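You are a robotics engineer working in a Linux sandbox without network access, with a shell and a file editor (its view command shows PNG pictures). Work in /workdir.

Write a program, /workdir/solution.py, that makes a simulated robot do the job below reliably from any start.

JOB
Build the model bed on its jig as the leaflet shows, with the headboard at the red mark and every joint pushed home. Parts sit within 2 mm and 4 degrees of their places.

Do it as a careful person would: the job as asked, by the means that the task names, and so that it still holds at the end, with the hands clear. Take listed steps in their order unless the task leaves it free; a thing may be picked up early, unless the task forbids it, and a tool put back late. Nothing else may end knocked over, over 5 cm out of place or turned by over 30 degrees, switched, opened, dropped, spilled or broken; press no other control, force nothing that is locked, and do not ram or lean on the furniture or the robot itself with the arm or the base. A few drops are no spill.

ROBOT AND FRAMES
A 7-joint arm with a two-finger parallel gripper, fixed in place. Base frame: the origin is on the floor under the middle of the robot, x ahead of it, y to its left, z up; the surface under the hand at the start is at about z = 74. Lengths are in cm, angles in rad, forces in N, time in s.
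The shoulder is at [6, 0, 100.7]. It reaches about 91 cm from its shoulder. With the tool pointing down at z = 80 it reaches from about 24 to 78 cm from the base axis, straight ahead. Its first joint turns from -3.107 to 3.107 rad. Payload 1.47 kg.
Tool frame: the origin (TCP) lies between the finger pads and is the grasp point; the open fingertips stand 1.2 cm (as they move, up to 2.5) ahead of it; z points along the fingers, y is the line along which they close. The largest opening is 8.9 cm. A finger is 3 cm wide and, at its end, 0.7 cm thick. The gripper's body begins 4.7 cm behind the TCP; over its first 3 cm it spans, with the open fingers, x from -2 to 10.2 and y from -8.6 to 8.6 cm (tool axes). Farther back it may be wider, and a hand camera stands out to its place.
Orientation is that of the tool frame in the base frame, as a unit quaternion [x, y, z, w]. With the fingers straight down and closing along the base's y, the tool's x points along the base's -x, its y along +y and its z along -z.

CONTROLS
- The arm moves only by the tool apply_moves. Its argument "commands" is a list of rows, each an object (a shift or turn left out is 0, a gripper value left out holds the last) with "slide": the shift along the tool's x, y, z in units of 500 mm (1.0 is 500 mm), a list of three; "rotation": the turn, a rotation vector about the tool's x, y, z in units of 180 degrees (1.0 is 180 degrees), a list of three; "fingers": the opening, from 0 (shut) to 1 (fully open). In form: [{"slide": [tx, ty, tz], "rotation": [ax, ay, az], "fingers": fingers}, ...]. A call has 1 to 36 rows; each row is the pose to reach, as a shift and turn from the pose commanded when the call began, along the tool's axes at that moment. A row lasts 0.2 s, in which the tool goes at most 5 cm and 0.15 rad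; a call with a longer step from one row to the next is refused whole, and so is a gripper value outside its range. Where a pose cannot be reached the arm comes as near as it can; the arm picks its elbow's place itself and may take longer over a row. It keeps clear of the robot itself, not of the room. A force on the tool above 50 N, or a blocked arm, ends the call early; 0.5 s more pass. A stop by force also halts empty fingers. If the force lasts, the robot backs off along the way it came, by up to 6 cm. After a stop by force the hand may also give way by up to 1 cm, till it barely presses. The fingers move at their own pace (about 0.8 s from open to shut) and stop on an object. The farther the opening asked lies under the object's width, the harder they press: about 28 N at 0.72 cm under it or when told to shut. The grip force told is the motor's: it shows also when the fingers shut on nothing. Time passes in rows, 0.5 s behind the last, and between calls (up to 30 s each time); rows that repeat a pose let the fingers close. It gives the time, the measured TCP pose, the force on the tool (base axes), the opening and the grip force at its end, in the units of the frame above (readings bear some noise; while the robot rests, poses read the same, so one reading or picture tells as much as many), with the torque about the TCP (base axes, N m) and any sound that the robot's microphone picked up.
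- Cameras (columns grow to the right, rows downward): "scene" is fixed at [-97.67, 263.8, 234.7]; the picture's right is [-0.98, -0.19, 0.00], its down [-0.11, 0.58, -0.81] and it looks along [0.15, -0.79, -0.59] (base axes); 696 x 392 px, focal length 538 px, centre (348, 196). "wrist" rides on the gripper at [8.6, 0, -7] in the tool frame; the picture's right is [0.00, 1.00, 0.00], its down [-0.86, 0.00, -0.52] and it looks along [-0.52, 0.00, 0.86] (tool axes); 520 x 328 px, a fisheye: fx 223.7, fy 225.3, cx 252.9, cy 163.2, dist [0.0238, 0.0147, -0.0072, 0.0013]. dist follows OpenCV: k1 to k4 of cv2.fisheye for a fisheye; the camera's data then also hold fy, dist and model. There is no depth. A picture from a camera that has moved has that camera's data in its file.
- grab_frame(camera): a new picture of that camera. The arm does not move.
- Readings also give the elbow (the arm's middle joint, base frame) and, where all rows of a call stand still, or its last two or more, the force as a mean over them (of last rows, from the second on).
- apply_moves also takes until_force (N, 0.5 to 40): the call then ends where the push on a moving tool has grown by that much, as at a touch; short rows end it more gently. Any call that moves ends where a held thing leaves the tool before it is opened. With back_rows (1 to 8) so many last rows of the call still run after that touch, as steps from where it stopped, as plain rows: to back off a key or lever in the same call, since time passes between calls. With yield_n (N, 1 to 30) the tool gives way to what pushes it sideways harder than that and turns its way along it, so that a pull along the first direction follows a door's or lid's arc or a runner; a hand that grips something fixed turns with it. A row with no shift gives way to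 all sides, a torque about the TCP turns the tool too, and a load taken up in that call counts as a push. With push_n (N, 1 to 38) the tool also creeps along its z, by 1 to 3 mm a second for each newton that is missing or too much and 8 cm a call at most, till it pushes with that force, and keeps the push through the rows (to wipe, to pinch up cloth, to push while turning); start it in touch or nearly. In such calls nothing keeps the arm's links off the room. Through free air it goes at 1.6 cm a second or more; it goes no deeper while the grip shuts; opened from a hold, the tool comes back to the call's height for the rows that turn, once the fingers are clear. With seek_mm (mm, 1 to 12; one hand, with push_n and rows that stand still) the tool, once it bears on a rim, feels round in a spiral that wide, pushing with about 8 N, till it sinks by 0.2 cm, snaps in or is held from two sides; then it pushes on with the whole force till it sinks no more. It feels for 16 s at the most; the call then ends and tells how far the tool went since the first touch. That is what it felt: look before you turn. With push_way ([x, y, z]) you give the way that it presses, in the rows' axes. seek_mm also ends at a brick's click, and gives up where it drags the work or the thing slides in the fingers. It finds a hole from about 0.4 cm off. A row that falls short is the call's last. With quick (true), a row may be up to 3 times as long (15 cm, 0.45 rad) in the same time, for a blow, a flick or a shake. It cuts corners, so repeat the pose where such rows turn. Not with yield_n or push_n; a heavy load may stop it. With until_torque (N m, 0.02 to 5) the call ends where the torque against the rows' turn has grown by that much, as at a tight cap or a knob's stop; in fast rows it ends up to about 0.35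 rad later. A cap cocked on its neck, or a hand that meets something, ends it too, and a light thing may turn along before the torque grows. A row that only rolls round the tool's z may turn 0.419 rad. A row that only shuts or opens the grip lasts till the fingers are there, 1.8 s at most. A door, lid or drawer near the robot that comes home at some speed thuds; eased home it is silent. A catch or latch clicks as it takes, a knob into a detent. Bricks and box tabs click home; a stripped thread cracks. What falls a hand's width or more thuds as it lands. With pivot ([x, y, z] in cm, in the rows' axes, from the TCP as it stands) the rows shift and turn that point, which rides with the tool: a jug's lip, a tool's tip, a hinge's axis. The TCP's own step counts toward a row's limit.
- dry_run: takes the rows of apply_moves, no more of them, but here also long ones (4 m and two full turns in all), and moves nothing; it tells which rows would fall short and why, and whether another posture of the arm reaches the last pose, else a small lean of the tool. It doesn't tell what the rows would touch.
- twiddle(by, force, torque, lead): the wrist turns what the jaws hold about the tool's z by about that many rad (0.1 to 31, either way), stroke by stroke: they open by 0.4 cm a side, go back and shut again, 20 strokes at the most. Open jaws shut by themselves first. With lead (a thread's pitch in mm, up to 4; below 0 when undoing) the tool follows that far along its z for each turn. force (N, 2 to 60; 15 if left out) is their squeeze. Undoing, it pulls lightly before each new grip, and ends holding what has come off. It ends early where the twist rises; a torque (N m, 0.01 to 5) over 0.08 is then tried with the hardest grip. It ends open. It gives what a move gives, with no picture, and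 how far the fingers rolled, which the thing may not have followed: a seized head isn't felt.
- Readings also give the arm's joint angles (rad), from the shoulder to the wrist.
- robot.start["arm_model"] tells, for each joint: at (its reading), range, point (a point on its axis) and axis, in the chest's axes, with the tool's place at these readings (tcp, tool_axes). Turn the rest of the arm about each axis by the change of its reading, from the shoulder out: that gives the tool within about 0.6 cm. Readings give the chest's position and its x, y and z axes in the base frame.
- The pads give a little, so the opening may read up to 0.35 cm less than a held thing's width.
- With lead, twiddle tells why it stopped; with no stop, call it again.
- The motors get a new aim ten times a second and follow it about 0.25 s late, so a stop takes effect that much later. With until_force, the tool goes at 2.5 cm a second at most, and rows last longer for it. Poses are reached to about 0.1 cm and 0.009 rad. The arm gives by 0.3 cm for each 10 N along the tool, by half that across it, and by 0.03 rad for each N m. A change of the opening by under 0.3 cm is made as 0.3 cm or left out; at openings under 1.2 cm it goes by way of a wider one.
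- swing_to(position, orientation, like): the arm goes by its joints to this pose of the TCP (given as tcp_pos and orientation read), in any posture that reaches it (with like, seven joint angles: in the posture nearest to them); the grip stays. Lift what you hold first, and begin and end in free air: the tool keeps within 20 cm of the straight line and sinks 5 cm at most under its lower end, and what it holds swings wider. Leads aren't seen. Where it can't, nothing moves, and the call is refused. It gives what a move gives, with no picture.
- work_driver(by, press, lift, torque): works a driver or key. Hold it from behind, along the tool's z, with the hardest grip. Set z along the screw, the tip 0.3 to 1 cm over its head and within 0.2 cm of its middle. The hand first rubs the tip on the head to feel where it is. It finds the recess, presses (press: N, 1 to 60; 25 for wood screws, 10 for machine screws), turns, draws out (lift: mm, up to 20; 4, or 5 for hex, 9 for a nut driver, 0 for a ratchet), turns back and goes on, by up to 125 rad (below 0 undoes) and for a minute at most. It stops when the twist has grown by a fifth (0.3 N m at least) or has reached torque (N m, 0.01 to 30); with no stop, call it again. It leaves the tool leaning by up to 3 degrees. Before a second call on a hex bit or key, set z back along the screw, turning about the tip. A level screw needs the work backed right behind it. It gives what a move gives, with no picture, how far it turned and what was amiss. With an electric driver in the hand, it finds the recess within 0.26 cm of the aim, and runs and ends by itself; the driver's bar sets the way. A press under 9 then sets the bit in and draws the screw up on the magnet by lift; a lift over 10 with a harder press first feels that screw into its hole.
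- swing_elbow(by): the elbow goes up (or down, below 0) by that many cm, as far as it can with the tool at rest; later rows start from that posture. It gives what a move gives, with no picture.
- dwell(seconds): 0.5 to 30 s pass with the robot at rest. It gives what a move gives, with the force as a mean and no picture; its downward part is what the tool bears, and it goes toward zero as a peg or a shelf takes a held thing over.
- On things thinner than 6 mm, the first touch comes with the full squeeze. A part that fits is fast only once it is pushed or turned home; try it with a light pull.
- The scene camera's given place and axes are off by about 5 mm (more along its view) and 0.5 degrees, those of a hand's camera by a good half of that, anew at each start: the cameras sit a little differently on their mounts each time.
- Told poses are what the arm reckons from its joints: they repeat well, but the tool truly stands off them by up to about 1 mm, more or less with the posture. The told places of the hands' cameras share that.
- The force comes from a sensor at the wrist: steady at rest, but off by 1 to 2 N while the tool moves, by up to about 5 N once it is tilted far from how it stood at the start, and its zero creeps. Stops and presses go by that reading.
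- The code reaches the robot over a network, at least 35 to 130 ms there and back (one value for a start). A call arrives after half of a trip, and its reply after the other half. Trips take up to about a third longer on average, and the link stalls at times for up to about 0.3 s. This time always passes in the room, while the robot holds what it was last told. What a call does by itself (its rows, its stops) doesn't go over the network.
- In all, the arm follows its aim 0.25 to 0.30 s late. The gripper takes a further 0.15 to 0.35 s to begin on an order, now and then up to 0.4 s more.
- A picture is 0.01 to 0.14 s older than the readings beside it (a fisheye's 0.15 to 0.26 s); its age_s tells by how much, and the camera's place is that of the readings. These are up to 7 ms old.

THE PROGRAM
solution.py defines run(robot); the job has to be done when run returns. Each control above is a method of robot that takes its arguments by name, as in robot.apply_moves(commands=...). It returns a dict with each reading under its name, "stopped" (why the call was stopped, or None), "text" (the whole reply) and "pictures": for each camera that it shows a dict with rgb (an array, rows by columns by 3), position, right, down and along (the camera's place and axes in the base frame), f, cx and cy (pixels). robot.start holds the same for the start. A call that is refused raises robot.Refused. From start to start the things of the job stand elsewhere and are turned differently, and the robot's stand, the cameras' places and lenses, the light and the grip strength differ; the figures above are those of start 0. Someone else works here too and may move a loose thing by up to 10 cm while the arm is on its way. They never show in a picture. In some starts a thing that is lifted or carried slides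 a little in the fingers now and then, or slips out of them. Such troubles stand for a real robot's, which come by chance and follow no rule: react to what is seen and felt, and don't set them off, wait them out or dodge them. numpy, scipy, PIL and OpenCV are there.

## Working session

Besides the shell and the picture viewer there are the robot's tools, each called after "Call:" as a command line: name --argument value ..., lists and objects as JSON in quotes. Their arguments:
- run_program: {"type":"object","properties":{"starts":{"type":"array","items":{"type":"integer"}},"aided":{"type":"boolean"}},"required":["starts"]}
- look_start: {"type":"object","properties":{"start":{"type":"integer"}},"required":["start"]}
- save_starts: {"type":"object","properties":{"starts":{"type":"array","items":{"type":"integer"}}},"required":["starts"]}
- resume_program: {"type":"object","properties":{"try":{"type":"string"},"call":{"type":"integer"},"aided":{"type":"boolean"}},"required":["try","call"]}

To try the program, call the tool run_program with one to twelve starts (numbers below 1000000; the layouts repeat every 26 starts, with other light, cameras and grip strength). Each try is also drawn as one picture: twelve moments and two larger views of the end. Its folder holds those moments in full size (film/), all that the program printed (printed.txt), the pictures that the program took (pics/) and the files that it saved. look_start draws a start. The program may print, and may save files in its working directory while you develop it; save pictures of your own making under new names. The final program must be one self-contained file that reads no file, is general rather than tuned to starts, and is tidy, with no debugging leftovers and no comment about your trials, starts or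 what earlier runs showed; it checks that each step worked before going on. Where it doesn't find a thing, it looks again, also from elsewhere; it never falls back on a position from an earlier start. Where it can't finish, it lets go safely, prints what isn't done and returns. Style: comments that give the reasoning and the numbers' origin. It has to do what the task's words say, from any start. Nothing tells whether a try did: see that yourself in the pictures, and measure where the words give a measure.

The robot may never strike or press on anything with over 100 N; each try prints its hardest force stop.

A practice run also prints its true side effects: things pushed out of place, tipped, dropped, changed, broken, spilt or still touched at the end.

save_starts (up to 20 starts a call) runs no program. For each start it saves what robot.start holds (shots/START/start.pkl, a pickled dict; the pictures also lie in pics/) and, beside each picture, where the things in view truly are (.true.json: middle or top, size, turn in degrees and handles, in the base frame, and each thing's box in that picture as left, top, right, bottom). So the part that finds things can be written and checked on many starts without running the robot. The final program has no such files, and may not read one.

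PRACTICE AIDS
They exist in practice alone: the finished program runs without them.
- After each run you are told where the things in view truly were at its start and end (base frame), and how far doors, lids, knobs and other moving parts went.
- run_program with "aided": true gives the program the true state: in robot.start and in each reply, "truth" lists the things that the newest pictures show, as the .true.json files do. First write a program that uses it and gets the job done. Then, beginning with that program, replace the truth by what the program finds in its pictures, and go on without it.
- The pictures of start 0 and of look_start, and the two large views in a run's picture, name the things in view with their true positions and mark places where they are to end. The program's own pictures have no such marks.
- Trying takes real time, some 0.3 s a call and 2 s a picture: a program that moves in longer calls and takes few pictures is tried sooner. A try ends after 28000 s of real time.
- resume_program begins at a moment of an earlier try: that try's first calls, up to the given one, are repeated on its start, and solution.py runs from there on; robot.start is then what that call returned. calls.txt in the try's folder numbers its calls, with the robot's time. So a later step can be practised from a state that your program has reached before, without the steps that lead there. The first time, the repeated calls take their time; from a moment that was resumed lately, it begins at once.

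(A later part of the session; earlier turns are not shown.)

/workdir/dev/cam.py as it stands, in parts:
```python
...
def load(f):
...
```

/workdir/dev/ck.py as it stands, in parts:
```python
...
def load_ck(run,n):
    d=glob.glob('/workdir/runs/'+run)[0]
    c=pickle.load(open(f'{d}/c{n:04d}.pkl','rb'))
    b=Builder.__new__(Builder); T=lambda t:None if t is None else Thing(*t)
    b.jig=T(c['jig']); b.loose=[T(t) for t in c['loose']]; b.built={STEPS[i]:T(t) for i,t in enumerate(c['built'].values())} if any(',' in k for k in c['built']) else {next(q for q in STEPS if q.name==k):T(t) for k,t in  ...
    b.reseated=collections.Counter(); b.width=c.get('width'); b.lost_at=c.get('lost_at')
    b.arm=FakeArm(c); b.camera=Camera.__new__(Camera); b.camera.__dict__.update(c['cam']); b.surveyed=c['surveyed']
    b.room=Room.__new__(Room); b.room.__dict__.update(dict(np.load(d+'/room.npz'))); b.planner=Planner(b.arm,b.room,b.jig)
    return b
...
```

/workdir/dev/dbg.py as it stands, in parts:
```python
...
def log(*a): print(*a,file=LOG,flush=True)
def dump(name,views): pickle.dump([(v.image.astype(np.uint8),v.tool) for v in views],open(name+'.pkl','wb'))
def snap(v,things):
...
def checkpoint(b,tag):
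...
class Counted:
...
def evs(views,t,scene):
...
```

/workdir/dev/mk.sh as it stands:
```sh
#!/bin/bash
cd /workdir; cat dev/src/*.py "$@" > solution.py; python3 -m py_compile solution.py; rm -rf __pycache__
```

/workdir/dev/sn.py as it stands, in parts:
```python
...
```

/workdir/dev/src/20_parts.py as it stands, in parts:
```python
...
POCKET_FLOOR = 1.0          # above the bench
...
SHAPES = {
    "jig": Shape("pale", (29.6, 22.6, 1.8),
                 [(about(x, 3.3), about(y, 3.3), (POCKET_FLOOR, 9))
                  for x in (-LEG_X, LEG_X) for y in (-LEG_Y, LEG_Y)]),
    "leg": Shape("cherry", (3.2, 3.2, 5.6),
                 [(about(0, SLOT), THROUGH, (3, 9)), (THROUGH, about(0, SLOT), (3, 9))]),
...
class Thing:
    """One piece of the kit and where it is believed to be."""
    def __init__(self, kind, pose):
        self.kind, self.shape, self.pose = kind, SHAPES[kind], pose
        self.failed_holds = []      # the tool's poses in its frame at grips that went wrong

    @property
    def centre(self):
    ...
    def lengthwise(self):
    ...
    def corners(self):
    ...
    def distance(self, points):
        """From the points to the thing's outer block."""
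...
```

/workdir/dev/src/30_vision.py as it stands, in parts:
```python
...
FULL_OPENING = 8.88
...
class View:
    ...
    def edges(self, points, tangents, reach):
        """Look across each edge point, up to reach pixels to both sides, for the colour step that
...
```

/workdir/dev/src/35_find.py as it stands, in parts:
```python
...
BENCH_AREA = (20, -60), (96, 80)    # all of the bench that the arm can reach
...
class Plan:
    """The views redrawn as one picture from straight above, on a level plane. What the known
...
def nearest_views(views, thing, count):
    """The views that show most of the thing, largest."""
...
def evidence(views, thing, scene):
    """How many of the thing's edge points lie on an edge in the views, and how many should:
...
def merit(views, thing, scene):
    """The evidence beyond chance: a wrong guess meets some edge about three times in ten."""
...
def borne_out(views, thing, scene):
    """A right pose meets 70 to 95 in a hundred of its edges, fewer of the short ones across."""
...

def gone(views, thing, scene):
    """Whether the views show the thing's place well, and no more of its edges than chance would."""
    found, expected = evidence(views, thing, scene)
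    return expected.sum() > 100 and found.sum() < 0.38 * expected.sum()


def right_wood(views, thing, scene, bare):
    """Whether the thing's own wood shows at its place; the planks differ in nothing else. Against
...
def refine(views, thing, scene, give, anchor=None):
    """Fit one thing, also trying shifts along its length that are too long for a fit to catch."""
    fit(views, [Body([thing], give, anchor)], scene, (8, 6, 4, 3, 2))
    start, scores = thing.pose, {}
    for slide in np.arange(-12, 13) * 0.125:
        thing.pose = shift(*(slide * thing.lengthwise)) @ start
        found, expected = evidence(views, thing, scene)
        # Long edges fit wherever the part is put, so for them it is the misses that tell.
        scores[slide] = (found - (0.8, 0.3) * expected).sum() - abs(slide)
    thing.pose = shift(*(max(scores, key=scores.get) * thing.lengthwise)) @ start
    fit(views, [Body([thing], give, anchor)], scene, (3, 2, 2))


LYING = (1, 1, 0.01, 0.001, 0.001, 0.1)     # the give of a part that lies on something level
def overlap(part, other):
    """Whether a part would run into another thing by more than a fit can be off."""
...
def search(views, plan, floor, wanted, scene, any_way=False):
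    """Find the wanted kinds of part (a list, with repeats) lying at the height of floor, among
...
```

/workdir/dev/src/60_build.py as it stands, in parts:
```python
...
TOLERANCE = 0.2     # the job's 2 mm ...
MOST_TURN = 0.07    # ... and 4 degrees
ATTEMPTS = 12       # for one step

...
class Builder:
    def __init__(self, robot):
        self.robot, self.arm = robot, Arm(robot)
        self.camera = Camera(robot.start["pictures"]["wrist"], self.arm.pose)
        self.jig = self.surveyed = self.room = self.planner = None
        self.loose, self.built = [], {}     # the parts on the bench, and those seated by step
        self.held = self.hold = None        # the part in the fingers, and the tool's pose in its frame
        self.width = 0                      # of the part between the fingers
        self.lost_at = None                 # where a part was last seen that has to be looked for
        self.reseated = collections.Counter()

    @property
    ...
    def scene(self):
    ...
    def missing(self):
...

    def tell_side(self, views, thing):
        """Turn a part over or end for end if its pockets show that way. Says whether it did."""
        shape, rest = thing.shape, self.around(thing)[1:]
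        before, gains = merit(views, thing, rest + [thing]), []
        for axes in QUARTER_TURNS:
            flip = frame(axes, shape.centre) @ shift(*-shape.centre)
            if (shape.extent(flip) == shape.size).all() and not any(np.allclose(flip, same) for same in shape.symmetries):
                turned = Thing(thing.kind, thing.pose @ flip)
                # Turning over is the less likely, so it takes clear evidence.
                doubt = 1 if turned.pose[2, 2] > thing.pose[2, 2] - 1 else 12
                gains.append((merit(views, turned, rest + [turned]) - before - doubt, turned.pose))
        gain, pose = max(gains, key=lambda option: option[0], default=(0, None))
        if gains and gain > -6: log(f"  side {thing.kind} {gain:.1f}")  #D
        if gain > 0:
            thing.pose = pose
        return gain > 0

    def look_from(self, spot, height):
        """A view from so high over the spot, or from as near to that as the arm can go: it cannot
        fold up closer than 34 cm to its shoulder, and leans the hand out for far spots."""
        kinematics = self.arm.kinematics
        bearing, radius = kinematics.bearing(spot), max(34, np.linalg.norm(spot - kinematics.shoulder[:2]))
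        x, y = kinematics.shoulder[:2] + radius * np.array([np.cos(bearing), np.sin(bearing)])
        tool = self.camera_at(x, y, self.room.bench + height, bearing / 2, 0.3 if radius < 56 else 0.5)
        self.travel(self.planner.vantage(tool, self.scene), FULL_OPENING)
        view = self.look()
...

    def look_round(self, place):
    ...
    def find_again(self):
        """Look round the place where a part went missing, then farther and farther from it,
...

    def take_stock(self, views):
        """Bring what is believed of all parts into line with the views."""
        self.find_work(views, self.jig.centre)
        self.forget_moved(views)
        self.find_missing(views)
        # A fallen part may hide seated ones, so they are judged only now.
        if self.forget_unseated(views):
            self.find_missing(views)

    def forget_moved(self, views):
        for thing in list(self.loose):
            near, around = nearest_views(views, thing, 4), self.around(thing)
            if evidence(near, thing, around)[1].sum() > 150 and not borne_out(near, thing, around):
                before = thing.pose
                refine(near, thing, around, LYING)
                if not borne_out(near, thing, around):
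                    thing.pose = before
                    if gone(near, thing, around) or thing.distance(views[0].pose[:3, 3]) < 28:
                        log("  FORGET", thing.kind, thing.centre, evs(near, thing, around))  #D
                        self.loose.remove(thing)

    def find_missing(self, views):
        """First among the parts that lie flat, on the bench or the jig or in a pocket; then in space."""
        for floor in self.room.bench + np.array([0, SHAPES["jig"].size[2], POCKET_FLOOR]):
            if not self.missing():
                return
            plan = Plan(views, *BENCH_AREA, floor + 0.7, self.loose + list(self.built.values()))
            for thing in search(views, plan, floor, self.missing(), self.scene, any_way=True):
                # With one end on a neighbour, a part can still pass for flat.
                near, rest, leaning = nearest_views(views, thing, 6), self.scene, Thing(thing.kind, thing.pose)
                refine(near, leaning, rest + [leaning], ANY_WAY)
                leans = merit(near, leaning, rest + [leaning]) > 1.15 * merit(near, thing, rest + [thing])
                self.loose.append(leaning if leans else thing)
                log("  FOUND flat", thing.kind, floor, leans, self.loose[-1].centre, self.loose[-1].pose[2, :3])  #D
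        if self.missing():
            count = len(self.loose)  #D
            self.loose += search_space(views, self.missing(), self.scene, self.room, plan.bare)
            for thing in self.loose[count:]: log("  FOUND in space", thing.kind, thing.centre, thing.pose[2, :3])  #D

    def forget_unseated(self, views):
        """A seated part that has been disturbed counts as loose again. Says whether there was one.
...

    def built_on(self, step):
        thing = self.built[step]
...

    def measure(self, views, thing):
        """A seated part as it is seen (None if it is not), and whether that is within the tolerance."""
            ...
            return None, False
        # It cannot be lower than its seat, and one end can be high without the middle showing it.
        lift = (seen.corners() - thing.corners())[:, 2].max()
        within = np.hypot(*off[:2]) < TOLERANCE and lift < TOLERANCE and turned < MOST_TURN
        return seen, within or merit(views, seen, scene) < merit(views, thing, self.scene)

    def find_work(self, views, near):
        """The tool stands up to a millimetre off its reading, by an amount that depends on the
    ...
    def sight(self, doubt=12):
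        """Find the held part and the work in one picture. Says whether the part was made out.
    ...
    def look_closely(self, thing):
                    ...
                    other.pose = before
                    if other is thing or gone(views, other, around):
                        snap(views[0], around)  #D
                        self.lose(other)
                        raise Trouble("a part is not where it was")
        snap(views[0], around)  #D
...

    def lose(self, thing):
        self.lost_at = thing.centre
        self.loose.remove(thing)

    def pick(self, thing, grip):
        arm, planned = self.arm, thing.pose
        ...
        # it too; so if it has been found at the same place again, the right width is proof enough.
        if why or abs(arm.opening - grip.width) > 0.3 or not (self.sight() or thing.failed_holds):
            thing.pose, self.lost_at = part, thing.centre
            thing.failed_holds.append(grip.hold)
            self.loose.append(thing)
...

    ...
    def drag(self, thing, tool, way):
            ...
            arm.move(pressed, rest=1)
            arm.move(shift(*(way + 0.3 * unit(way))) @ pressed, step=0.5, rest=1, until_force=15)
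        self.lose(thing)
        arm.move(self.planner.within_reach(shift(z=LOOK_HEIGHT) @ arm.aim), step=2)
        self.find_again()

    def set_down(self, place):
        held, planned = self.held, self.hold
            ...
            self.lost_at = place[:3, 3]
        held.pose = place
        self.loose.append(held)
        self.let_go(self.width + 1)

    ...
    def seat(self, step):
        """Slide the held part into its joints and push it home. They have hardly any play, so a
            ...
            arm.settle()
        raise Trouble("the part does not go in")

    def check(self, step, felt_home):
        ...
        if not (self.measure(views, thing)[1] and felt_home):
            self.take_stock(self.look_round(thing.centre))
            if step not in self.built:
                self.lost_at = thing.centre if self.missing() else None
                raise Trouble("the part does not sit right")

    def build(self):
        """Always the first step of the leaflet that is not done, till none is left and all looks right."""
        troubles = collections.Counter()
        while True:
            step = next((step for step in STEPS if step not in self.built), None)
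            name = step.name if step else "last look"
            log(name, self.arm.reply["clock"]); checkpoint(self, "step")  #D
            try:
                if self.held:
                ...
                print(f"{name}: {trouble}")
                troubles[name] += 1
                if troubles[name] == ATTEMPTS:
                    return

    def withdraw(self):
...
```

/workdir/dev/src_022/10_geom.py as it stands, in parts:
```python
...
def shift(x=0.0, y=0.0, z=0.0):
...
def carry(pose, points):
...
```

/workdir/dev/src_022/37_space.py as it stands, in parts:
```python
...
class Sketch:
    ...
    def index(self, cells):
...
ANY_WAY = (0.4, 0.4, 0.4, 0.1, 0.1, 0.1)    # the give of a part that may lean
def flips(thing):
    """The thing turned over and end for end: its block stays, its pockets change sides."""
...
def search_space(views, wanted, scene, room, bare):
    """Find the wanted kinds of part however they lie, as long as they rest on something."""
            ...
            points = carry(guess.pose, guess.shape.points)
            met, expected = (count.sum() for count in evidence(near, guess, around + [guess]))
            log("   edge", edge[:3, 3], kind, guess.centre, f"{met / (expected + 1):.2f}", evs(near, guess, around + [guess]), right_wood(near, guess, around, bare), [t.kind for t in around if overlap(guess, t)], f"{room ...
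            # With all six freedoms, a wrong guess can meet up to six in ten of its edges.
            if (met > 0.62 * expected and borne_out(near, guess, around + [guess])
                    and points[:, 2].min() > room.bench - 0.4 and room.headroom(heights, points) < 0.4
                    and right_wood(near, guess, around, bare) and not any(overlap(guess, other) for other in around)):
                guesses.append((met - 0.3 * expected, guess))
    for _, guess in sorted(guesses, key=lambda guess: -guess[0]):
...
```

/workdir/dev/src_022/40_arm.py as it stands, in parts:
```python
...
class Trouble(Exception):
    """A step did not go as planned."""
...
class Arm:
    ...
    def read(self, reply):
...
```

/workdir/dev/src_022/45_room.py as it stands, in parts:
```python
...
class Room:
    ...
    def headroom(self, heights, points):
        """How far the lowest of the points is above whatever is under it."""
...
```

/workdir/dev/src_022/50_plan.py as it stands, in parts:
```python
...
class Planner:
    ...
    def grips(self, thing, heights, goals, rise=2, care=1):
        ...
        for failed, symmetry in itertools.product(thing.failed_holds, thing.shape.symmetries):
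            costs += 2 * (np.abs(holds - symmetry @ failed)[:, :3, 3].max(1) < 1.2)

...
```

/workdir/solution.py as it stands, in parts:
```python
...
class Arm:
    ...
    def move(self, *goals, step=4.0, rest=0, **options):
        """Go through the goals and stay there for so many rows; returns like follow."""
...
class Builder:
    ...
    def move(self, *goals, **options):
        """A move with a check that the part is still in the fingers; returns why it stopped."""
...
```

```bash
cd /workdir && python3 - <<'E'
def sub(p,a,b,n=1):
    s=open(p).read(); assert s.count(a)==n,(p,a,s.count(a)); open(p,'w').write(s.replace(a,b))
P='dev/src/20_parts.py'
sub(P,'''        self.failed_holds = []      # the tool's poses in its frame at grips that went wrong
''','''        self.failed_holds = []      # the tool's poses in its frame at grips that went wrong
        self.sure = False           # put there by the hand, or doubted once and seen there again
''')
P='dev/src/35_find.py'
sub(P,'''def gone(views, thing, scene):''','''def plain_to_see(views, thing, scene):
    """A fallen part may lie in so many ways that some wrong guess meets six in ten of its edges,
    most easily from afar. The right one meets two thirds or more."""
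    found, expected = (count.sum() for count in evidence(views, thing, scene))
    return found > 0.62 * expected > 120 and borne_out(views, thing, scene)


def gone(views, thing, scene):''')
sub(P,'''    start, scores = thing.pose, {}
    for slide in np.arange(-12, 13) * 0.125:
        thing.pose = shift(*(slide * thing.lengthwise)) @ start''','''    start, scores = thing.pose, {}
    way = thing.lengthwise * (1, 1, give[2] > 0.05)     # never into the bench that it stands on
    for slide in np.arange(-12, 13) * 0.125:
        thing.pose = shift(*(slide * way)) @ start''')
sub(P,"shift(*(max(scores, key=scores.get) * thing.lengthwise)) @ start","shift(*(max(scores, key=scores.get) * way)) @ start")
P='dev/src/37_space.py'
sub(P,'''            met, expected = (count.sum() for count in evidence(near, guess, around + [guess]))
''','''            met, expected = (count.sum() for count in evidence(near, guess, around + [guess]))  #D
''')
sub(P,'''            # With all six freedoms, a wrong guess can meet up to six in ten of its edges.
            if (met > 0.62 * expected and borne_out(near, guess, around + [guess])
                    and points[:, 2].min() > room.bench - 0.4 and room.headroom(heights, points) < 0.4
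                    and right_wood(near, guess, around, bare) and not any(overlap(guess, other) for other in around)):
                guesses.append((met - 0.3 * expected, guess))''','''            if (plain_to_see(near, guess, around + [guess]) and right_wood(near, guess, around, bare)
                    and points[:, 2].min() > room.bench - 0.4 and room.headroom(heights, points) < 0.4
                    and not any(overlap(guess, other) for other in around)):
                guesses.append((merit(near, guess, around + [guess]), guess))''')
P='dev/src/50_plan.py'
sub(P,'''            costs += 2 * (np.abs(holds - symmetry @ failed)[:, :3, 3].max(1) < 1.2)''','''            costs += np.maximum(0, 3 - np.linalg.norm((holds - symmetry @ failed)[:, :3, 3], axis=1) / 2)''')
P='dev/src/60_build.py'
sub(P,"ATTEMPTS = 12  ","ATTEMPTS = 20  ")
s=open(P).read()
a=s.index('    def tell_side'); b=s.index('    def look_from')
s=s[:a]+'''    def tell_side(self, views, thing):
        """Turn a part over or end for end if its pockets show that way. Says whether it did."""
        rest = self.around(thing)[1:]
        before, gains = merit(views, thing, rest + [thing]), []
        for turned in flips(thing):
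            # Turning over is the less likely, and a part on its end shows little: both take clear evidence.
            unlikely = turned.pose[2, 2] < thing.pose[2, 2] - 1 or abs(thing.lengthwise[2]) > 0.7
            gains.append((merit(views, turned, rest + [turned]) - before - (12 if unlikely else 1), turned.pose))
        gain, pose = max(gains, key=lambda option: option[0], default=(0, None))
        if gains and gain > -6: log(f"  side {thing.kind} {gain:.1f}")  #D
        if gain > 0:
            thing.pose = pose
        return gain > 0

'''+s[b:]
a=s.index('    def take_stock'); b=s.index('    def built_on')
s=s[:a]+'''    def take_stock(self, views):
        """Bring what is believed of all parts into line with the views."""
        self.find_work(views, self.jig.centre)
        moved = [thing for thing in self.loose if not self.still_there(views, thing)]
        self.loose = [thing for thing in self.loose if thing not in moved]
        self.find_missing(views)
        # A fallen part may hide others, so they get their verdict only now.
        for thing in moved:
            if (thing.kind in self.missing() and self.still_there(views, thing)
                    and not any(overlap(thing, other) for other in self.scene)):
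                log("  KEPT", thing.kind)  #D
                self.loose.append(thing)
        for step in reversed(list(self.built)):
            if self.seems_disturbed(views, step):
                self.inspect(step)

    def still_there(self, views, thing):
        """Whether a loose part lies about where it did, as far as the views can tell."""
        near, around, before = nearest_views(views, thing, 4), self.around(thing), thing.pose
        if evidence(near, thing, around)[1].sum() < 150 or borne_out(near, thing, around):
            return True
        refine(near, thing, around, LYING)
        if plain_to_see(near, thing, around):
            return True
        thing.pose = before
        log("  DOUBT", thing.kind, thing.centre, evs(near, thing, around), thing.distance(near[0].pose[:3, 3]))  #D
        return thing.distance(near[0].pose[:3, 3]) > 28 and not gone(near, thing, around)

    def find_missing(self, views):
        """First among the parts that lie flat, on the bench or the jig or in a pocket; then in space."""
        for floor in self.room.bench + np.array([0, SHAPES["jig"].size[2], POCKET_FLOOR]):
            if not self.missing():
                return
            plan = Plan(views, *BENCH_AREA, floor + 0.7, self.scene[1:])
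            for flat in search(views, plan, floor, self.missing(), self.scene, any_way=True):
                # With one end on a neighbour, a part can still pass for flat.
                near, rest, leaning = nearest_views(views, flat, 6), self.scene, Thing(flat.kind, flat.pose)
                refine(near, leaning, rest + [leaning], ANY_WAY)
                leans = merit(near, leaning, rest + [leaning]) > 1.15 * merit(near, flat, rest + [flat])
                thing = leaning if leans else flat
                log("  FOUND flat", thing.kind, f"{floor:.1f}", leans, thing.centre, thing.pose[2, :3], evs(near, thing, rest + [thing]), plain_to_see(near, thing, rest + [thing]))  #D
                if plain_to_see(near, thing, rest + [thing]):
                    self.loose.append(thing)
        if self.missing():
            count = len(self.loose)  #D
            self.loose += search_space(views, self.missing(), self.scene, self.room, plan.bare)
            for thing in self.loose[count:]: log("  FOUND in space", thing.kind, thing.centre, thing.pose[2, :3])  #D

    def seems_disturbed(self, views, step):
        """A part that has been built on is held in place; and from afar, 2 mm cannot be told."""
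        thing = self.built[step]
        near = [view for view in nearest_views(views, thing, 5) if thing.distance(view.pose[:3, 3]) < 28]
        if self.built_on(step) or len(near) < 3 or evidence(near, thing, self.scene)[1].sum() < 100:
            return False
        self.find_work(near, thing.centre)
        return not self.measure(near, thing)[1]

    def inspect(self, step):
        """Look at a seated part from all round. If it is not right, it counts as loose again."""
        thing = self.built[step]
        views = self.look_round(thing.centre)
        self.find_work(views, thing.centre)
        seen, right = self.measure(views, thing)
        if not right:
            log("  UNSEATED", step.name)  #D
            print(f"{step.name}: it does not sit right")
            del self.built[step]
            self.loose += [seen] * bool(seen)
            self.find_missing(views)

'''+s[b:]
open(P,'w').write(s)
sub(P,'''        # It cannot be lower than its seat, and one end can be high without the middle showing it.
        lift = (seen.corners() - thing.corners())[:, 2].max()
        within = np.hypot(*off[:2]) < TOLERANCE and lift < TOLERANCE and turned < MOST_TURN
''','''        # It cannot be lower than its seat, and one end can be high without the middle showing it.
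        # Once down in its joints, no part but a side rail has room to be off sideways.
        lift = (seen.corners() - thing.corners())[:, 2].max()
        aside = np.hypot(*off[:2]) if thing.kind == "side rail" else 0
        within = aside < TOLERANCE and lift < TOLERANCE and turned < MOST_TURN
''')
sub(P,'''                    if other is thing or gone(views, other, around):
                        snap(views[0], around)  #D
                        self.lose(other)
''','''                    # One picture may show a part badly; it stays an obstacle till more are taken.
                    if (other is thing and not thing.sure) or gone(views, other, around):
                        snap(views[0], around)  #D
                        other.sure, self.lost_at = True, other.centre
''')
sub(P,'''    def lose(self, thing):
        self.lost_at = thing.centre
        self.loose.remove(thing)

''','')
sub(P,'''not (self.sight() or thing.failed_holds):
            thing.pose, self.lost_at = part, thing.centre
''','''not (self.sight() or thing.sure):
            thing.pose, thing.sure, self.lost_at = part, True, carry(part, thing.shape.centre)
''')
sub(P,'''until_force=15)
        self.lose(thing)
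''','''until_force=15)
            thing.pose = shift(*(arm.pose - pressed)[:2, 3]) @ thing.pose
        self.lost_at = thing.centre
''')
sub(P,'''        held.pose = place
        self.loose.append(held)''','''        held.pose, held.sure = place, True
        self.loose.append(held)''')
sub(P,'''                self.find_again()
        raise Trouble(f"the {step.kind} cannot be gripped")''','''                self.find_again()
        self.lost_at = things[0].centre
        raise Trouble(f"the {step.kind} cannot be gripped")''')
sub(P,'''            self.take_stock(self.look_round(thing.centre))
            if step not in self.built:
                self.lost_at = thing.centre if self.missing() else None
                raise Trouble("the part does not sit right")''','''            self.inspect(step)
            if step not in self.built:
                self.lost_at = thing.centre if self.missing() else None
                raise Trouble("the part has to be put in again")''')
sub(P,'''        self.reseated = collections.Counter()
''','')
E
grep -n "reseated\|failed_holds\|\.sure" dev/src/*.py
```

```text
dev/src/20_parts.py:153:        self.failed_holds = []      # the tool's poses in its frame at grips that went wrong
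dev/src/20_parts.py:154:        self.sure = False           # put there by the hand, or doubted once and seen there again
dev/src/50_plan.py:97:        for failed, symmetry in itertools.product(thing.failed_holds, thing.shape.symmetries):
dev/src/60_build.py:359:                    if (other is thing and not thing.sure) or gone(views, other, around):
dev/src/60_build.py:361:                        other.sure, self.lost_at = True, other.centre
dev/src/60_build.py:389:        if why or abs(arm.opening - grip.width) > 0.3 or not (self.sight() or thing.sure):
dev/src/60_build.py:390:            thing.pose, thing.sure, self.lost_at = part, True, carry(part, thing.shape.centre)
dev/src/60_build.py:391:            thing.failed_holds.append(grip.hold)
dev/src/60_build.py:430:        held.pose, held.sure = place, True
dev/src/60_build.py:490:                held.failed_holds.append(self.hold)
dev/src/60_build.py:495:                held.failed_holds.append(self.hold)
```

```bash
cd /workdir && python3 - <<'E'
def sub(p,a,b,n=1):
    s=open(p).read(); assert s.count(a)==n,(p,a,s.count(a)); open(p,'w').write(s.replace(a,b))
P='dev/src/60_build.py'
sub(P,'''                self.lost_at = thing.centre if self.missing() else None
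                raise Trouble("the part has to be put in again")''','''                self.lost_at = thing.centre
                raise Trouble("the part has to be put in again")''')
sub(P,'''        raise Trouble("the part does not go in")''','''        self.lost_at = seat[:3, 3]
        raise Trouble("the part does not go in")''')
sub(P,"ATTEMPTS = 20       # for one step","ROUNDS = 36         # of fetching, putting aside or searching, for one step")
sub(P,'''        troubles = collections.Counter()
''','''        rounds = collections.Counter()
''')
sub(P,'''            log(name, self.arm.reply["clock"]); checkpoint(self, "step")  #D
''','''            rounds[name] += 1
            if rounds[name] > ROUNDS:
                raise Trouble(f"{name} was given up")
            log(name, self.arm.reply["clock"]); checkpoint(self, "step")  #D
''')
sub(P,'''                troubles[name] += 1
                if troubles[name] == ATTEMPTS:
                    return
''','')
sub(P,"self.lost_at = None                 # where a part was last seen that has to be looked for","self.lost_at = None                 # a place where something is amiss and has to be looked into")
E
cat > dev/x_stress.py <<'E'

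# dev only: lets go of the part early in some carries, to exercise the recovery
import zlib
_travel=Builder.travel; FORCED=collections.Counter(); PLAN={}
def travel(s,goal,opening=None):
    if 'rng' not in PLAN: PLAN['rng']=np.random.default_rng(SEED+zlib.crc32(s.robot.start['pictures']['wrist']['rgb'].tobytes()))
    rng=PLAN['rng']; n=len(s.built)
    if s.held and n>=FIRST and FORCED[n]<1 and rng.random()<CHANCE.get(s.held.kind,CHANCE[None]):
        FORCED[n]+=1; PLAN['drop']=(int(rng.integers(2,8)),(s.width+1.5)/FULL_OPENING)
    _travel(s,goal,opening)
Builder.travel=travel
def _getattr(s,n):
    def f(**k):
        NC[0]+=1
        if n=='apply_moves' and 'drop' in PLAN:
            row,w=PLAN.pop('drop'); rows=[dict(r) for r in k['commands'][:row+3]]; rows+=rows[-1:]*(row+3-len(rows))
            rows=[dict(r,fingers=w) if i>=row else r for i,r in enumerate(rows)]
            r=s.r.apply_moves(commands=rows); r['stopped']='forced drop'; return r
        r=getattr(s.r,n)(**k)
        if n=='grab_frame' and r.get('truth'): pickle.dump(r['truth'],open(f't{NS[0]+1:03d}.pkl','wb'))
        return r
    return f
Counted.__getattr__=_getattr
import builtins
def print(*a):
    log('PRINT',*a)
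    if str(a[0]).startswith(('Stopped','Not done','The bed')): builtins.print(*a)
SEED=0; FIRST=0; CHANCE={None:0.3,'leg':0.4,'slat':0.25}
E
dev/mk.sh dev/dbg.py dev/x_stress.py; sed -i 's/b.reseated=collections.Counter(); //' dev/ck.py dev/mkres.py; timeout 300 python3 dev/t_fc.py '022_start18' 9 0 1 & timeout 300 python3 dev/t_sim.py 4 | cut -c1-200; wait
```

```text
022_start18 11 ['leg'] [ 38.4 -13.7  76.7] [0. 0. 1.] 0.75 0.87 n692 d18 1s
022_start18 34 ['foot rail'] [60.8 -3.7 74.5] [-0.  1. -0.] 0.72 0.74 n1079 d23 7s
4 20 10s j3 2.6 j6 -0.0 drag slat [-4.593 -1.976  0.   ] | slat 4.0 tilt0.75 play0.9 j6 1.0@46,-5 |   SWING [42.888 -2.599 84.201] [45.78  -5.491 83.699] [ 2.182  0.467 -2.094  2.837 -1.235  0.186  2.
022_start18 39 ['foot rail'] [60.5 -1.7 74.5] [-0.  1.  0.] 0.80 0.75 n1264 d23 6s
022_start18 107 ['post'] [59.4 -4.2 79.4] [0. 0. 1.] 0.75 0.75 n735 d13 25s
022_start18 119 ['post'] 31s
022_start18 138 ['cherry plank'] [65.4 47.2 75.1] [0. 0. 1.] 0.74 0.61 n1184 d22 2s
```

```bash
cd /workdir && rm -rf dev/src_023 && cp -r dev/src dev/src_023
```

```text
(no output)
```

Call:
run_program --starts '[0,2,4,6,8,10]' --aided true

```text
start 0: the program crashed; ended at 42 s after 37 calls; force stops 0; side effects: none; picture: runs/023_start0/film.png
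truly, at the start (base frame, cm): model leg middle [47.2, 35.2, 76.8], turned -20.0 degrees; model leg middle [47.3, 44.5, 76.8], turned -52.0 degrees; model leg middle [41.8, -12.8, 76.8], turned 90.0 degrees; model leg middle [47.2, -8.5, 76.8], turned 21.0 degrees; long side rail middle [42.2, 16.6, 75.3], turned 86.0 degrees; long side rail middle [47.2, 17.1, 75.3], turned -91.0 degrees; foot rail middle [67.6, 0.5, 75.3], turned -174.0 degrees; notched head rail middle [63.5, 36.5, 75.3], turned 177.0 degrees; centre beam middle [57.3, -3.9, 74.7], turned -1.0 degrees; model slat middle [69.8, -7.7, 74.5], turned 4.0 degrees; model slat middle [65.6, -13.5, 74.5], turned -9.0 degrees; model slat middle [66.0, -18.5, 74.5], turned 1.0 degrees; model slat middle [68.6, -22.7, 74.5], turned -6.0 degrees; model slat middle [64.3, 59.9, 74.5], turned 1.0 degrees; forked post middle [41.8, 55.9, 75.0], turned -7.0 degrees; forked post middle [52.8, -19.9, 75.0], turned -1.0 degrees
truly, at the end (base frame, cm): model leg middle [47.2, 35.2, 76.8], turned -20.0 degrees; model leg middle [47.3, 44.5, 76.8], turned -52.0 degrees; model leg middle [41.8, -12.8, 76.8], turned 90.0 degrees; model leg middle [47.2, -8.5, 76.8], turned 21.0 degrees; long side rail middle [42.2, 16.6, 75.3], turned 86.0 degrees; long side rail middle [47.2, 17.1, 75.3], turned -91.0 degrees; foot rail middle [67.6, 0.5, 75.3], turned -174.0 degrees; notched head rail middle [63.5, 36.5, 75.3], turned 177.0 degrees; centre beam middle [57.3, -3.9, 74.7], turned -1.0 degrees; model slat middle [69.8, -7.7, 74.5], turned 4.0 degrees; model slat middle [65.6, -13.5, 74.5], turned -9.0 degrees; model slat middle [66.0, -18.5, 74.5], turned 1.0 degrees; model slat middle [68.6, -22.7, 74.5],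 turned -6.0 degrees; model slat middle [64.3, 59.9, 74.5], turned 1.0 degrees; forked post middle [41.8, 55.9, 75.0], turned -7.0 degrees; forked post middle [52.8, -19.9, 75.0], turned -1.0 degrees
Traceback (most recent call last):
  File "solution.py", line 1894, in run
    action()
    ~~~~~~^^
  File "solution.py", line 1396, in survey
    log("survey", len(self.loose))  #D
    ~~~^^^^^^^^^^^^^^^^^^^^^^^^^^^
  File "solution.py", line 1902, in log
    def log(*a): print(*a,file=LOG,flush=True)
                 ~~~~~^^^^^^^^^^^^^^^^^^^^^^^^
TypeError: print() got an unexpected keyword argument 'file'

start 2: the program crashed; ended at 44 s after 37 calls; force stops 0; side effects: none; picture: runs/023_start2/film.png
truly, at the start (base frame, cm): model leg middle [44.2, 35.5, 76.8], turned -72.0 degrees; model leg middle [40.6, 42.5, 76.8], turned -61.0 degrees; model leg middle [42.6, -19.9, 76.8], turned -158.0 degrees; model leg middle [47.2, -8.7, 76.8], turned 154.0 degrees; long side rail middle [41.2, 9.7, 75.3], turned -97.0 degrees; long side rail middle [48.8, 21.8, 75.3], turned 91.0 degrees; foot rail middle [62.8, -6.6, 75.3], turned -3.0 degrees; notched head rail middle [65.3, 31.4, 75.3], turned -179.0 degrees; centre beam middle [65.3, -10.6, 74.7], turned 3.0 degrees; model slat middle [67.0, -14.5, 74.5], turned -1.0 degrees; model slat middle [73.4, -20.2, 74.5], turned -5.0 degrees; model slat middle [66.3, -25.3, 74.5], turned -1.0 degrees; model slat middle [67.5, -29.9, 74.5], turned 6.0 degrees; model slat middle [70.1, 55.9, 74.5], turned 2.0 degrees; forked post middle [48.6, 46.6, 75.0], turned 14.0 degrees; forked post middle [50.3, -20.0, 75.0], turned -18.0 degrees
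truly, at the end (base frame, cm): model leg middle [44.2, 35.5, 76.8], turned -72.0 degrees; model leg middle [40.6, 42.5, 76.8], turned -61.0 degrees; model leg middle [42.6, -19.9, 76.8], turned -158.0 degrees; model leg middle [47.2, -8.7, 76.8], turned 154.0 degrees; long side rail middle [41.2, 9.7, 75.3], turned -97.0 degrees; long side rail middle [48.8, 21.8, 75.3], turned 91.0 degrees; foot rail middle [62.8, -6.6, 75.3], turned -3.0 degrees; notched head rail middle [65.3, 31.4, 75.3], turned -179.0 degrees; centre beam middle [65.3, -10.6, 74.7], turned 3.0 degrees; model slat middle [67.0, -14.5, 74.5], turned -1.0 degrees; model slat middle [73.4, -20.2, 74.5], turned -5.0 degrees; model slat middle [66.3, -25.3, 74.5], turned -1.0 degrees; model slat middle [67.5, -29.9, 74.5], turned 6.0 degrees; model slat middle [70.1, 55.9, 74.5], turned 2.0 degrees; forked post middle [48.6, 46.6, 75.0], turned 14.0 degrees; forked post middle [50.3, -20.0, 75.0], turned -18.0 degrees
Traceback (most recent call last):
  File "solution.py", line 1894, in run
    action()
    ~~~~~~^^
  File "solution.py", line 1396, in survey
    log("survey", len(self.loose))  #D
    ~~~^^^^^^^^^^^^^^^^^^^^^^^^^^^
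  File "solution.py", line 1902, in log
    def log(*a): print(*a,file=LOG,flush=True)
                 ~~~~~^^^^^^^^^^^^^^^^^^^^^^^^
TypeError: print() got an unexpected keyword argument 'file'

start 4: the program crashed; ended at 50 s after 37 calls; force stops 0; side effects: none; picture: runs/023_start4/film.png
truly, at the start (base frame, cm): model leg middle [37.3, 47.9, 76.8], turned 174.0 degrees; model leg middle [37.3, 41.9, 76.8], turned 162.0 degrees; model leg middle [32.6, 0.5, 76.8], turned -154.0 degrees; model leg middle [46.7, -14.5, 76.8], turned -161.0 degrees; long side rail middle [35.6, 22.4, 75.3], turned 83.0 degrees; long side rail middle [41.2, 23.5, 75.3], turned 87.0 degrees; foot rail middle [52.1, 2.9, 75.3], turned 0.0 degrees; notched head rail middle [55.8, 41.0, 75.3], turned 171.0 degrees; centre beam middle [51.0, -0.6, 74.7], turned 2.0 degrees; model slat middle [52.7, -5.5, 74.5], turned -2.0 degrees; model slat middle [63.6, -13.8, 74.5], turned -13.0 degrees; model slat middle [57.9, -22.4, 74.5], turned -1.0 degrees; model slat middle [54.6, -19.1, 74.5], turned 0.0 degrees; model slat middle [57.4, 66.5, 74.5], turned -6.0 degrees; forked post middle [37.8, 60.8, 75.0], turned -6.0 degrees; forked post middle [34.9, -11.5, 75.0], turned 7.0 degrees
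truly, at the end (base frame, cm): model leg middle [37.3, 47.9, 76.8], turned 174.0 degrees; model leg middle [37.3, 41.9, 76.8], turned 162.0 degrees; model leg middle [32.6, 0.5, 76.8], turned -154.0 degrees; model leg middle [46.7, -14.5, 76.8], turned -161.0 degrees; long side rail middle [35.6, 22.4, 75.3], turned 83.0 degrees; long side rail middle [41.2, 23.5, 75.3], turned 87.0 degrees; foot rail middle [52.1, 2.9, 75.3], turned 0.0 degrees; notched head rail middle [55.8, 41.0, 75.3], turned 171.0 degrees; centre beam middle [51.0, -0.6, 74.7], turned 2.0 degrees; model slat middle [52.7, -5.5, 74.5], turned -2.0 degrees; model slat middle [63.6, -13.8, 74.5], turned -13.0 degrees; model slat middle [57.9, -22.4, 74.5], turned -1.0 degrees; model slat middle [54.6, -19.1, 74.5], turned 0.0 degrees; model slat middle [57.4, 66.5, 74.5], turned -6.0 degrees; forked post middle [37.8, 60.8, 75.0], turned -6.0 degrees; forked post middle [34.9, -11.5, 75.0], turned 7.0 degrees
Traceback (most recent call last):
  File "solution.py", line 1894, in run
    action()
    ~~~~~~^^
  File "solution.py", line 1396, in survey
    log("survey", len(self.loose))  #D
    ~~~^^^^^^^^^^^^^^^^^^^^^^^^^^^
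  File "solution.py", line 1902, in log
    def log(*a): print(*a,file=LOG,flush=True)
                 ~~~~~^^^^^^^^^^^^^^^^^^^^^^^^
TypeError: print() got an unexpected keyword argument 'file'

start 6: the program crashed; ended at 44 s after 37 calls; force stops 0; side effects: none; picture: runs/023_start6/film.png
truly, at the start (base frame, cm): model leg middle [38.4, 44.6, 76.8], turned 7.0 degrees; model leg middle [32.5, 51.6, 76.8], turned -131.0 degrees; model leg middle [41.9, -2.4, 76.8], turned 167.0 degrees; model leg middle [33.3, -0.4, 76.8], turned -148.0 degrees; long side rail middle [31.2, 24.8, 75.3], turned -86.0 degrees; long side rail middle [38.1, 22.1, 75.3], turned -85.0 degrees; foot rail middle [55.4, 3.6, 75.3], turned 4.0 degrees; notched head rail middle [56.0, 41.1, 75.3], turned 172.0 degrees; centre beam middle [58.1, -1.6, 74.7], turned 1.0 degrees; model slat middle [55.0, -5.8, 74.5], turned -7.0 degrees; model slat middle [55.6, -10.6, 74.5], turned 179.0 degrees; model slat middle [35.1, -17.0, 74.5], turned -89.0 degrees; model slat middle [74.5, -14.1, 74.5], turned 42.0 degrees; model slat middle [58.9, 66.4, 74.5], turned -4.0 degrees; forked post middle [37.7, 56.0, 75.0], turned 0.0 degrees; forked post middle [40.5, -16.6, 75.0], turned 5.0 degrees
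truly, at the end (base frame, cm): model leg middle [38.4, 44.6, 76.8], turned 7.0 degrees; model leg middle [32.5, 51.6, 76.8], turned -131.0 degrees; model leg middle [41.9, -2.4, 76.8], turned 167.0 degrees; model leg middle [33.3, -0.4, 76.8], turned -148.0 degrees; long side rail middle [31.2, 24.8, 75.3], turned -86.0 degrees; long side rail middle [38.1, 22.1, 75.3], turned -85.0 degrees; foot rail middle [55.4, 3.6, 75.3], turned 4.0 degrees; notched head rail middle [56.0, 41.1, 75.3], turned 172.0 degrees; centre beam middle [58.1, -1.6, 74.7], turned 1.0 degrees; model slat middle [55.0, -5.8, 74.5], turned -7.0 degrees; model slat middle [55.6, -10.6, 74.5], turned 179.0 degrees; model slat middle [35.1, -17.0, 74.5], turned -89.0 degrees; model slat middle [74.5, -14.1, 74.5], turned 42.0 degrees; model slat middle [58.9, 66.4, 74.5], turned -4.0 degrees; forked post middle [37.7, 56.0, 75.0], turned 0.0 degrees; forked post middle [40.5, -16.6, 75.0], turned 5.0 degrees
Traceback (most recent call last):
  File "solution.py", line 1894, in run
    action()
    ~~~~~~^^
  File "solution.py", line 1396, in survey
    log("survey", len(self.loose))  #D
    ~~~^^^^^^^^^^^^^^^^^^^^^^^^^^^
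  File "solution.py", line 1902, in log
    def log(*a): print(*a,file=LOG,flush=True)
                 ~~~~~^^^^^^^^^^^^^^^^^^^^^^^^
TypeError: print() got an unexpected keyword argument 'file'

start 8: the program crashed; ended at 43 s after 37 calls; force stops 0; side effects: none; picture: runs/023_start8/film.png
truly, at the start (base frame, cm): model leg middle [42.2, 45.9, 76.8], turned 141.0 degrees; model leg middle [43.2, 28.3, 76.8], turned 20.0 degrees; model leg middle [55.3, -38.0, 76.8], turned 151.0 degrees; model leg middle [54.8, -30.7, 76.8], turned -154.0 degrees; long side rail middle [41.2, -0.1, 75.3], turned 87.0 degrees; long side rail middle [49.2, 9.7, 75.3], turned -92.0 degrees; foot rail middle [66.9, -14.5, 75.3], turned 9.0 degrees; notched head rail middle [65.0, 20.5, 75.3], turned 178.0 degrees; centre beam middle [52.2, -21.0, 74.7], turned -2.0 degrees; model slat middle [61.6, -25.1, 74.5], turned -2.0 degrees; model slat middle [74.6, -30.6, 74.5], turned 180.0 degrees; model slat middle [69.3, -38.2, 74.5], turned -150.0 degrees; model slat middle [50.4, -43.8, 74.5], turned -6.0 degrees; model slat middle [69.8, 46.6, 74.5], turned 3.0 degrees; forked post middle [48.7, 39.5, 75.0], turned -2.0 degrees; forked post middle [45.6, -33.1, 75.0], turned 22.0 degrees
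truly, at the end (base frame, cm): model leg middle [42.2, 45.9, 76.8], turned 141.0 degrees; model leg middle [43.2, 28.3, 76.8], turned 20.0 degrees; model leg middle [55.3, -38.0, 76.8], turned 151.0 degrees; model leg middle [54.8, -30.7, 76.8], turned -154.0 degrees; long side rail middle [41.2, -0.1, 75.3], turned 87.0 degrees; long side rail middle [49.2, 9.7, 75.3], turned -92.0 degrees; foot rail middle [66.9, -14.5, 75.3], turned 9.0 degrees; notched head rail middle [65.0, 20.5, 75.3], turned 178.0 degrees; centre beam middle [52.2, -21.0, 74.7], turned -2.0 degrees; model slat middle [61.6, -25.1, 74.5], turned -2.0 degrees; model slat middle [69.3, -38.2, 74.5], turned -150.0 degrees; model slat middle [50.4, -43.8, 74.5], turned -6.0 degrees; model slat middle [69.8, 46.6, 74.5], turned 3.0 degrees; forked post middle [48.7, 39.5, 75.0], turned -2.0 degrees; forked post middle [45.6, -33.1, 75.0], turned 22.0 degrees; cherry plank middle [63.4, 24.7, 75.2], turned 5.0 degrees
Traceback (most recent call last):
  File "solution.py", line 1894, in run
    action()
    ~~~~~~^^
  File "solution.py", line 1396, in survey
    log("survey", len(self.loose))  #D
    ~~~^^^^^^^^^^^^^^^^^^^^^^^^^^^
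  File "solution.py", line 1902, in log
    def log(*a): print(*a,file=LOG,flush=True)
                 ~~~~~^^^^^^^^^^^^^^^^^^^^^^^^
TypeError: print() got an unexpected keyword argument 'file'

start 10: the program crashed; ended at 47 s after 37 calls; force stops 0; side effects: none; picture: runs/023_start10/film.png
truly, at the start (base frame, cm): model leg middle [36.7, 44.6, 76.8], turned 121.0 degrees; model leg middle [32.9, 60.0, 76.8], turned -117.0 degrees; model leg middle [30.6, -6.1, 76.8], turned 98.0 degrees; model leg middle [30.5, -11.3, 76.8], turned -99.0 degrees; long side rail middle [33.1, 17.1, 75.3], turned 93.0 degrees; long side rail middle [40.0, 11.8, 75.3], turned -90.0 degrees; foot rail middle [61.2, -1.9, 75.3], turned -3.0 degrees; notched head rail middle [48.2, 36.0, 75.3], turned 179.0 degrees; centre beam middle [46.2, -6.2, 74.7], turned 0.0 degrees; model slat middle [57.4, -10.8, 74.5], turned -5.0 degrees; model slat middle [56.6, -15.5, 74.5], turned -2.0 degrees; model slat middle [55.4, -19.4, 74.5], turned 0.0 degrees; model slat middle [50.4, -27.7, 74.5], turned 42.0 degrees; model slat middle [54.8, 60.0, 74.5], turned 0.0 degrees; forked post middle [41.0, 56.4, 75.0], turned 3.0 degrees; forked post middle [37.5, -14.6, 75.0], turned 4.0 degrees
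truly, at the end (base frame, cm): model leg middle [36.7, 44.6, 76.8], turned 121.0 degrees; model leg middle [32.9, 60.0, 76.8], turned -117.0 degrees; model leg middle [30.6, -6.1, 76.8], turned 98.0 degrees; model leg middle [30.5, -11.3, 76.8], turned -99.0 degrees; long side rail middle [33.1, 17.1, 75.3], turned 93.0 degrees; long side rail middle [40.0, 11.8, 75.3], turned -90.0 degrees; foot rail middle [61.2, -1.9, 75.3], turned -3.0 degrees; notched head rail middle [48.2, 36.0, 75.3], turned 179.0 degrees; centre beam middle [46.2, -6.2, 74.7], turned 0.0 degrees; model slat middle [57.4, -10.8, 74.5], turned -5.0 degrees; model slat middle [56.6, -15.5, 74.5], turned -2.0 degrees; model slat middle [55.4, -19.4, 74.5], turned 0.0 degrees; model slat middle [50.4, -27.7, 74.5], turned 42.0 degrees; model slat middle [54.8, 60.0, 74.5], turned 0.0 degrees; forked post middle [41.0, 56.4, 75.0], turned 3.0 degrees; forked post middle [37.5, -14.6, 75.0], turned 4.0 degrees
Traceback (most recent call last):
  File "solution.py", line 1894, in run
    action()
    ~~~~~~^^
  File "solution.py", line 1396, in survey
    log("survey", len(self.loose))  #D
    ~~~^^^^^^^^^^^^^^^^^^^^^^^^^^^
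  File "solution.py", line 1902, in log
    def log(*a): print(*a,file=LOG,flush=True)
                 ~~~~~^^^^^^^^^^^^^^^^^^^^^^^^
TypeError: print() got an unexpected keyword argument 'file'
```

```bash
cd /workdir && sed -i 's/^def log(\*a): print(\*a,file=LOG,flush=True)/import builtins\ndef log(*a): builtins.print(*a,file=LOG,flush=True)/' dev/dbg.py && dev/mk.sh dev/dbg.py dev/x_stress.py && mkdir -p /tmp/smoke && cd /tmp/smoke && python3 - <<'E'
import runpy,pickle
g=runpy.run_path('/workdir/solution.py'); G=g['run'].__globals__
G['log']('x',1); G['print']('hello'); G['print']('The bed is built.')
class R:
    start=pickle.load(open('/workdir/shots/0/start.pkl','rb')); Refused=KeyError
    def apply_moves(s,**k): print([r.get('fingers') for r in k['commands']]); return dict(s.start,stopped=None,text='')
b=G['Builder'](G['Counted'](R())); G['PLAN']['drop']=(3,.4); print(b.arm.move(G['shift'](z=4)@b.arm.aim))
print(open('log.txt').read())
E
python3 -m pyflakes /workdir/solution.py 2>&1 | head
```

```text
The bed is built.
[None, None, None, 0.4, 0.4, 0.4]
forced drop
x 1
PRINT hello
PRINT The bed is built.
python3.13: No module named pyflakes
```

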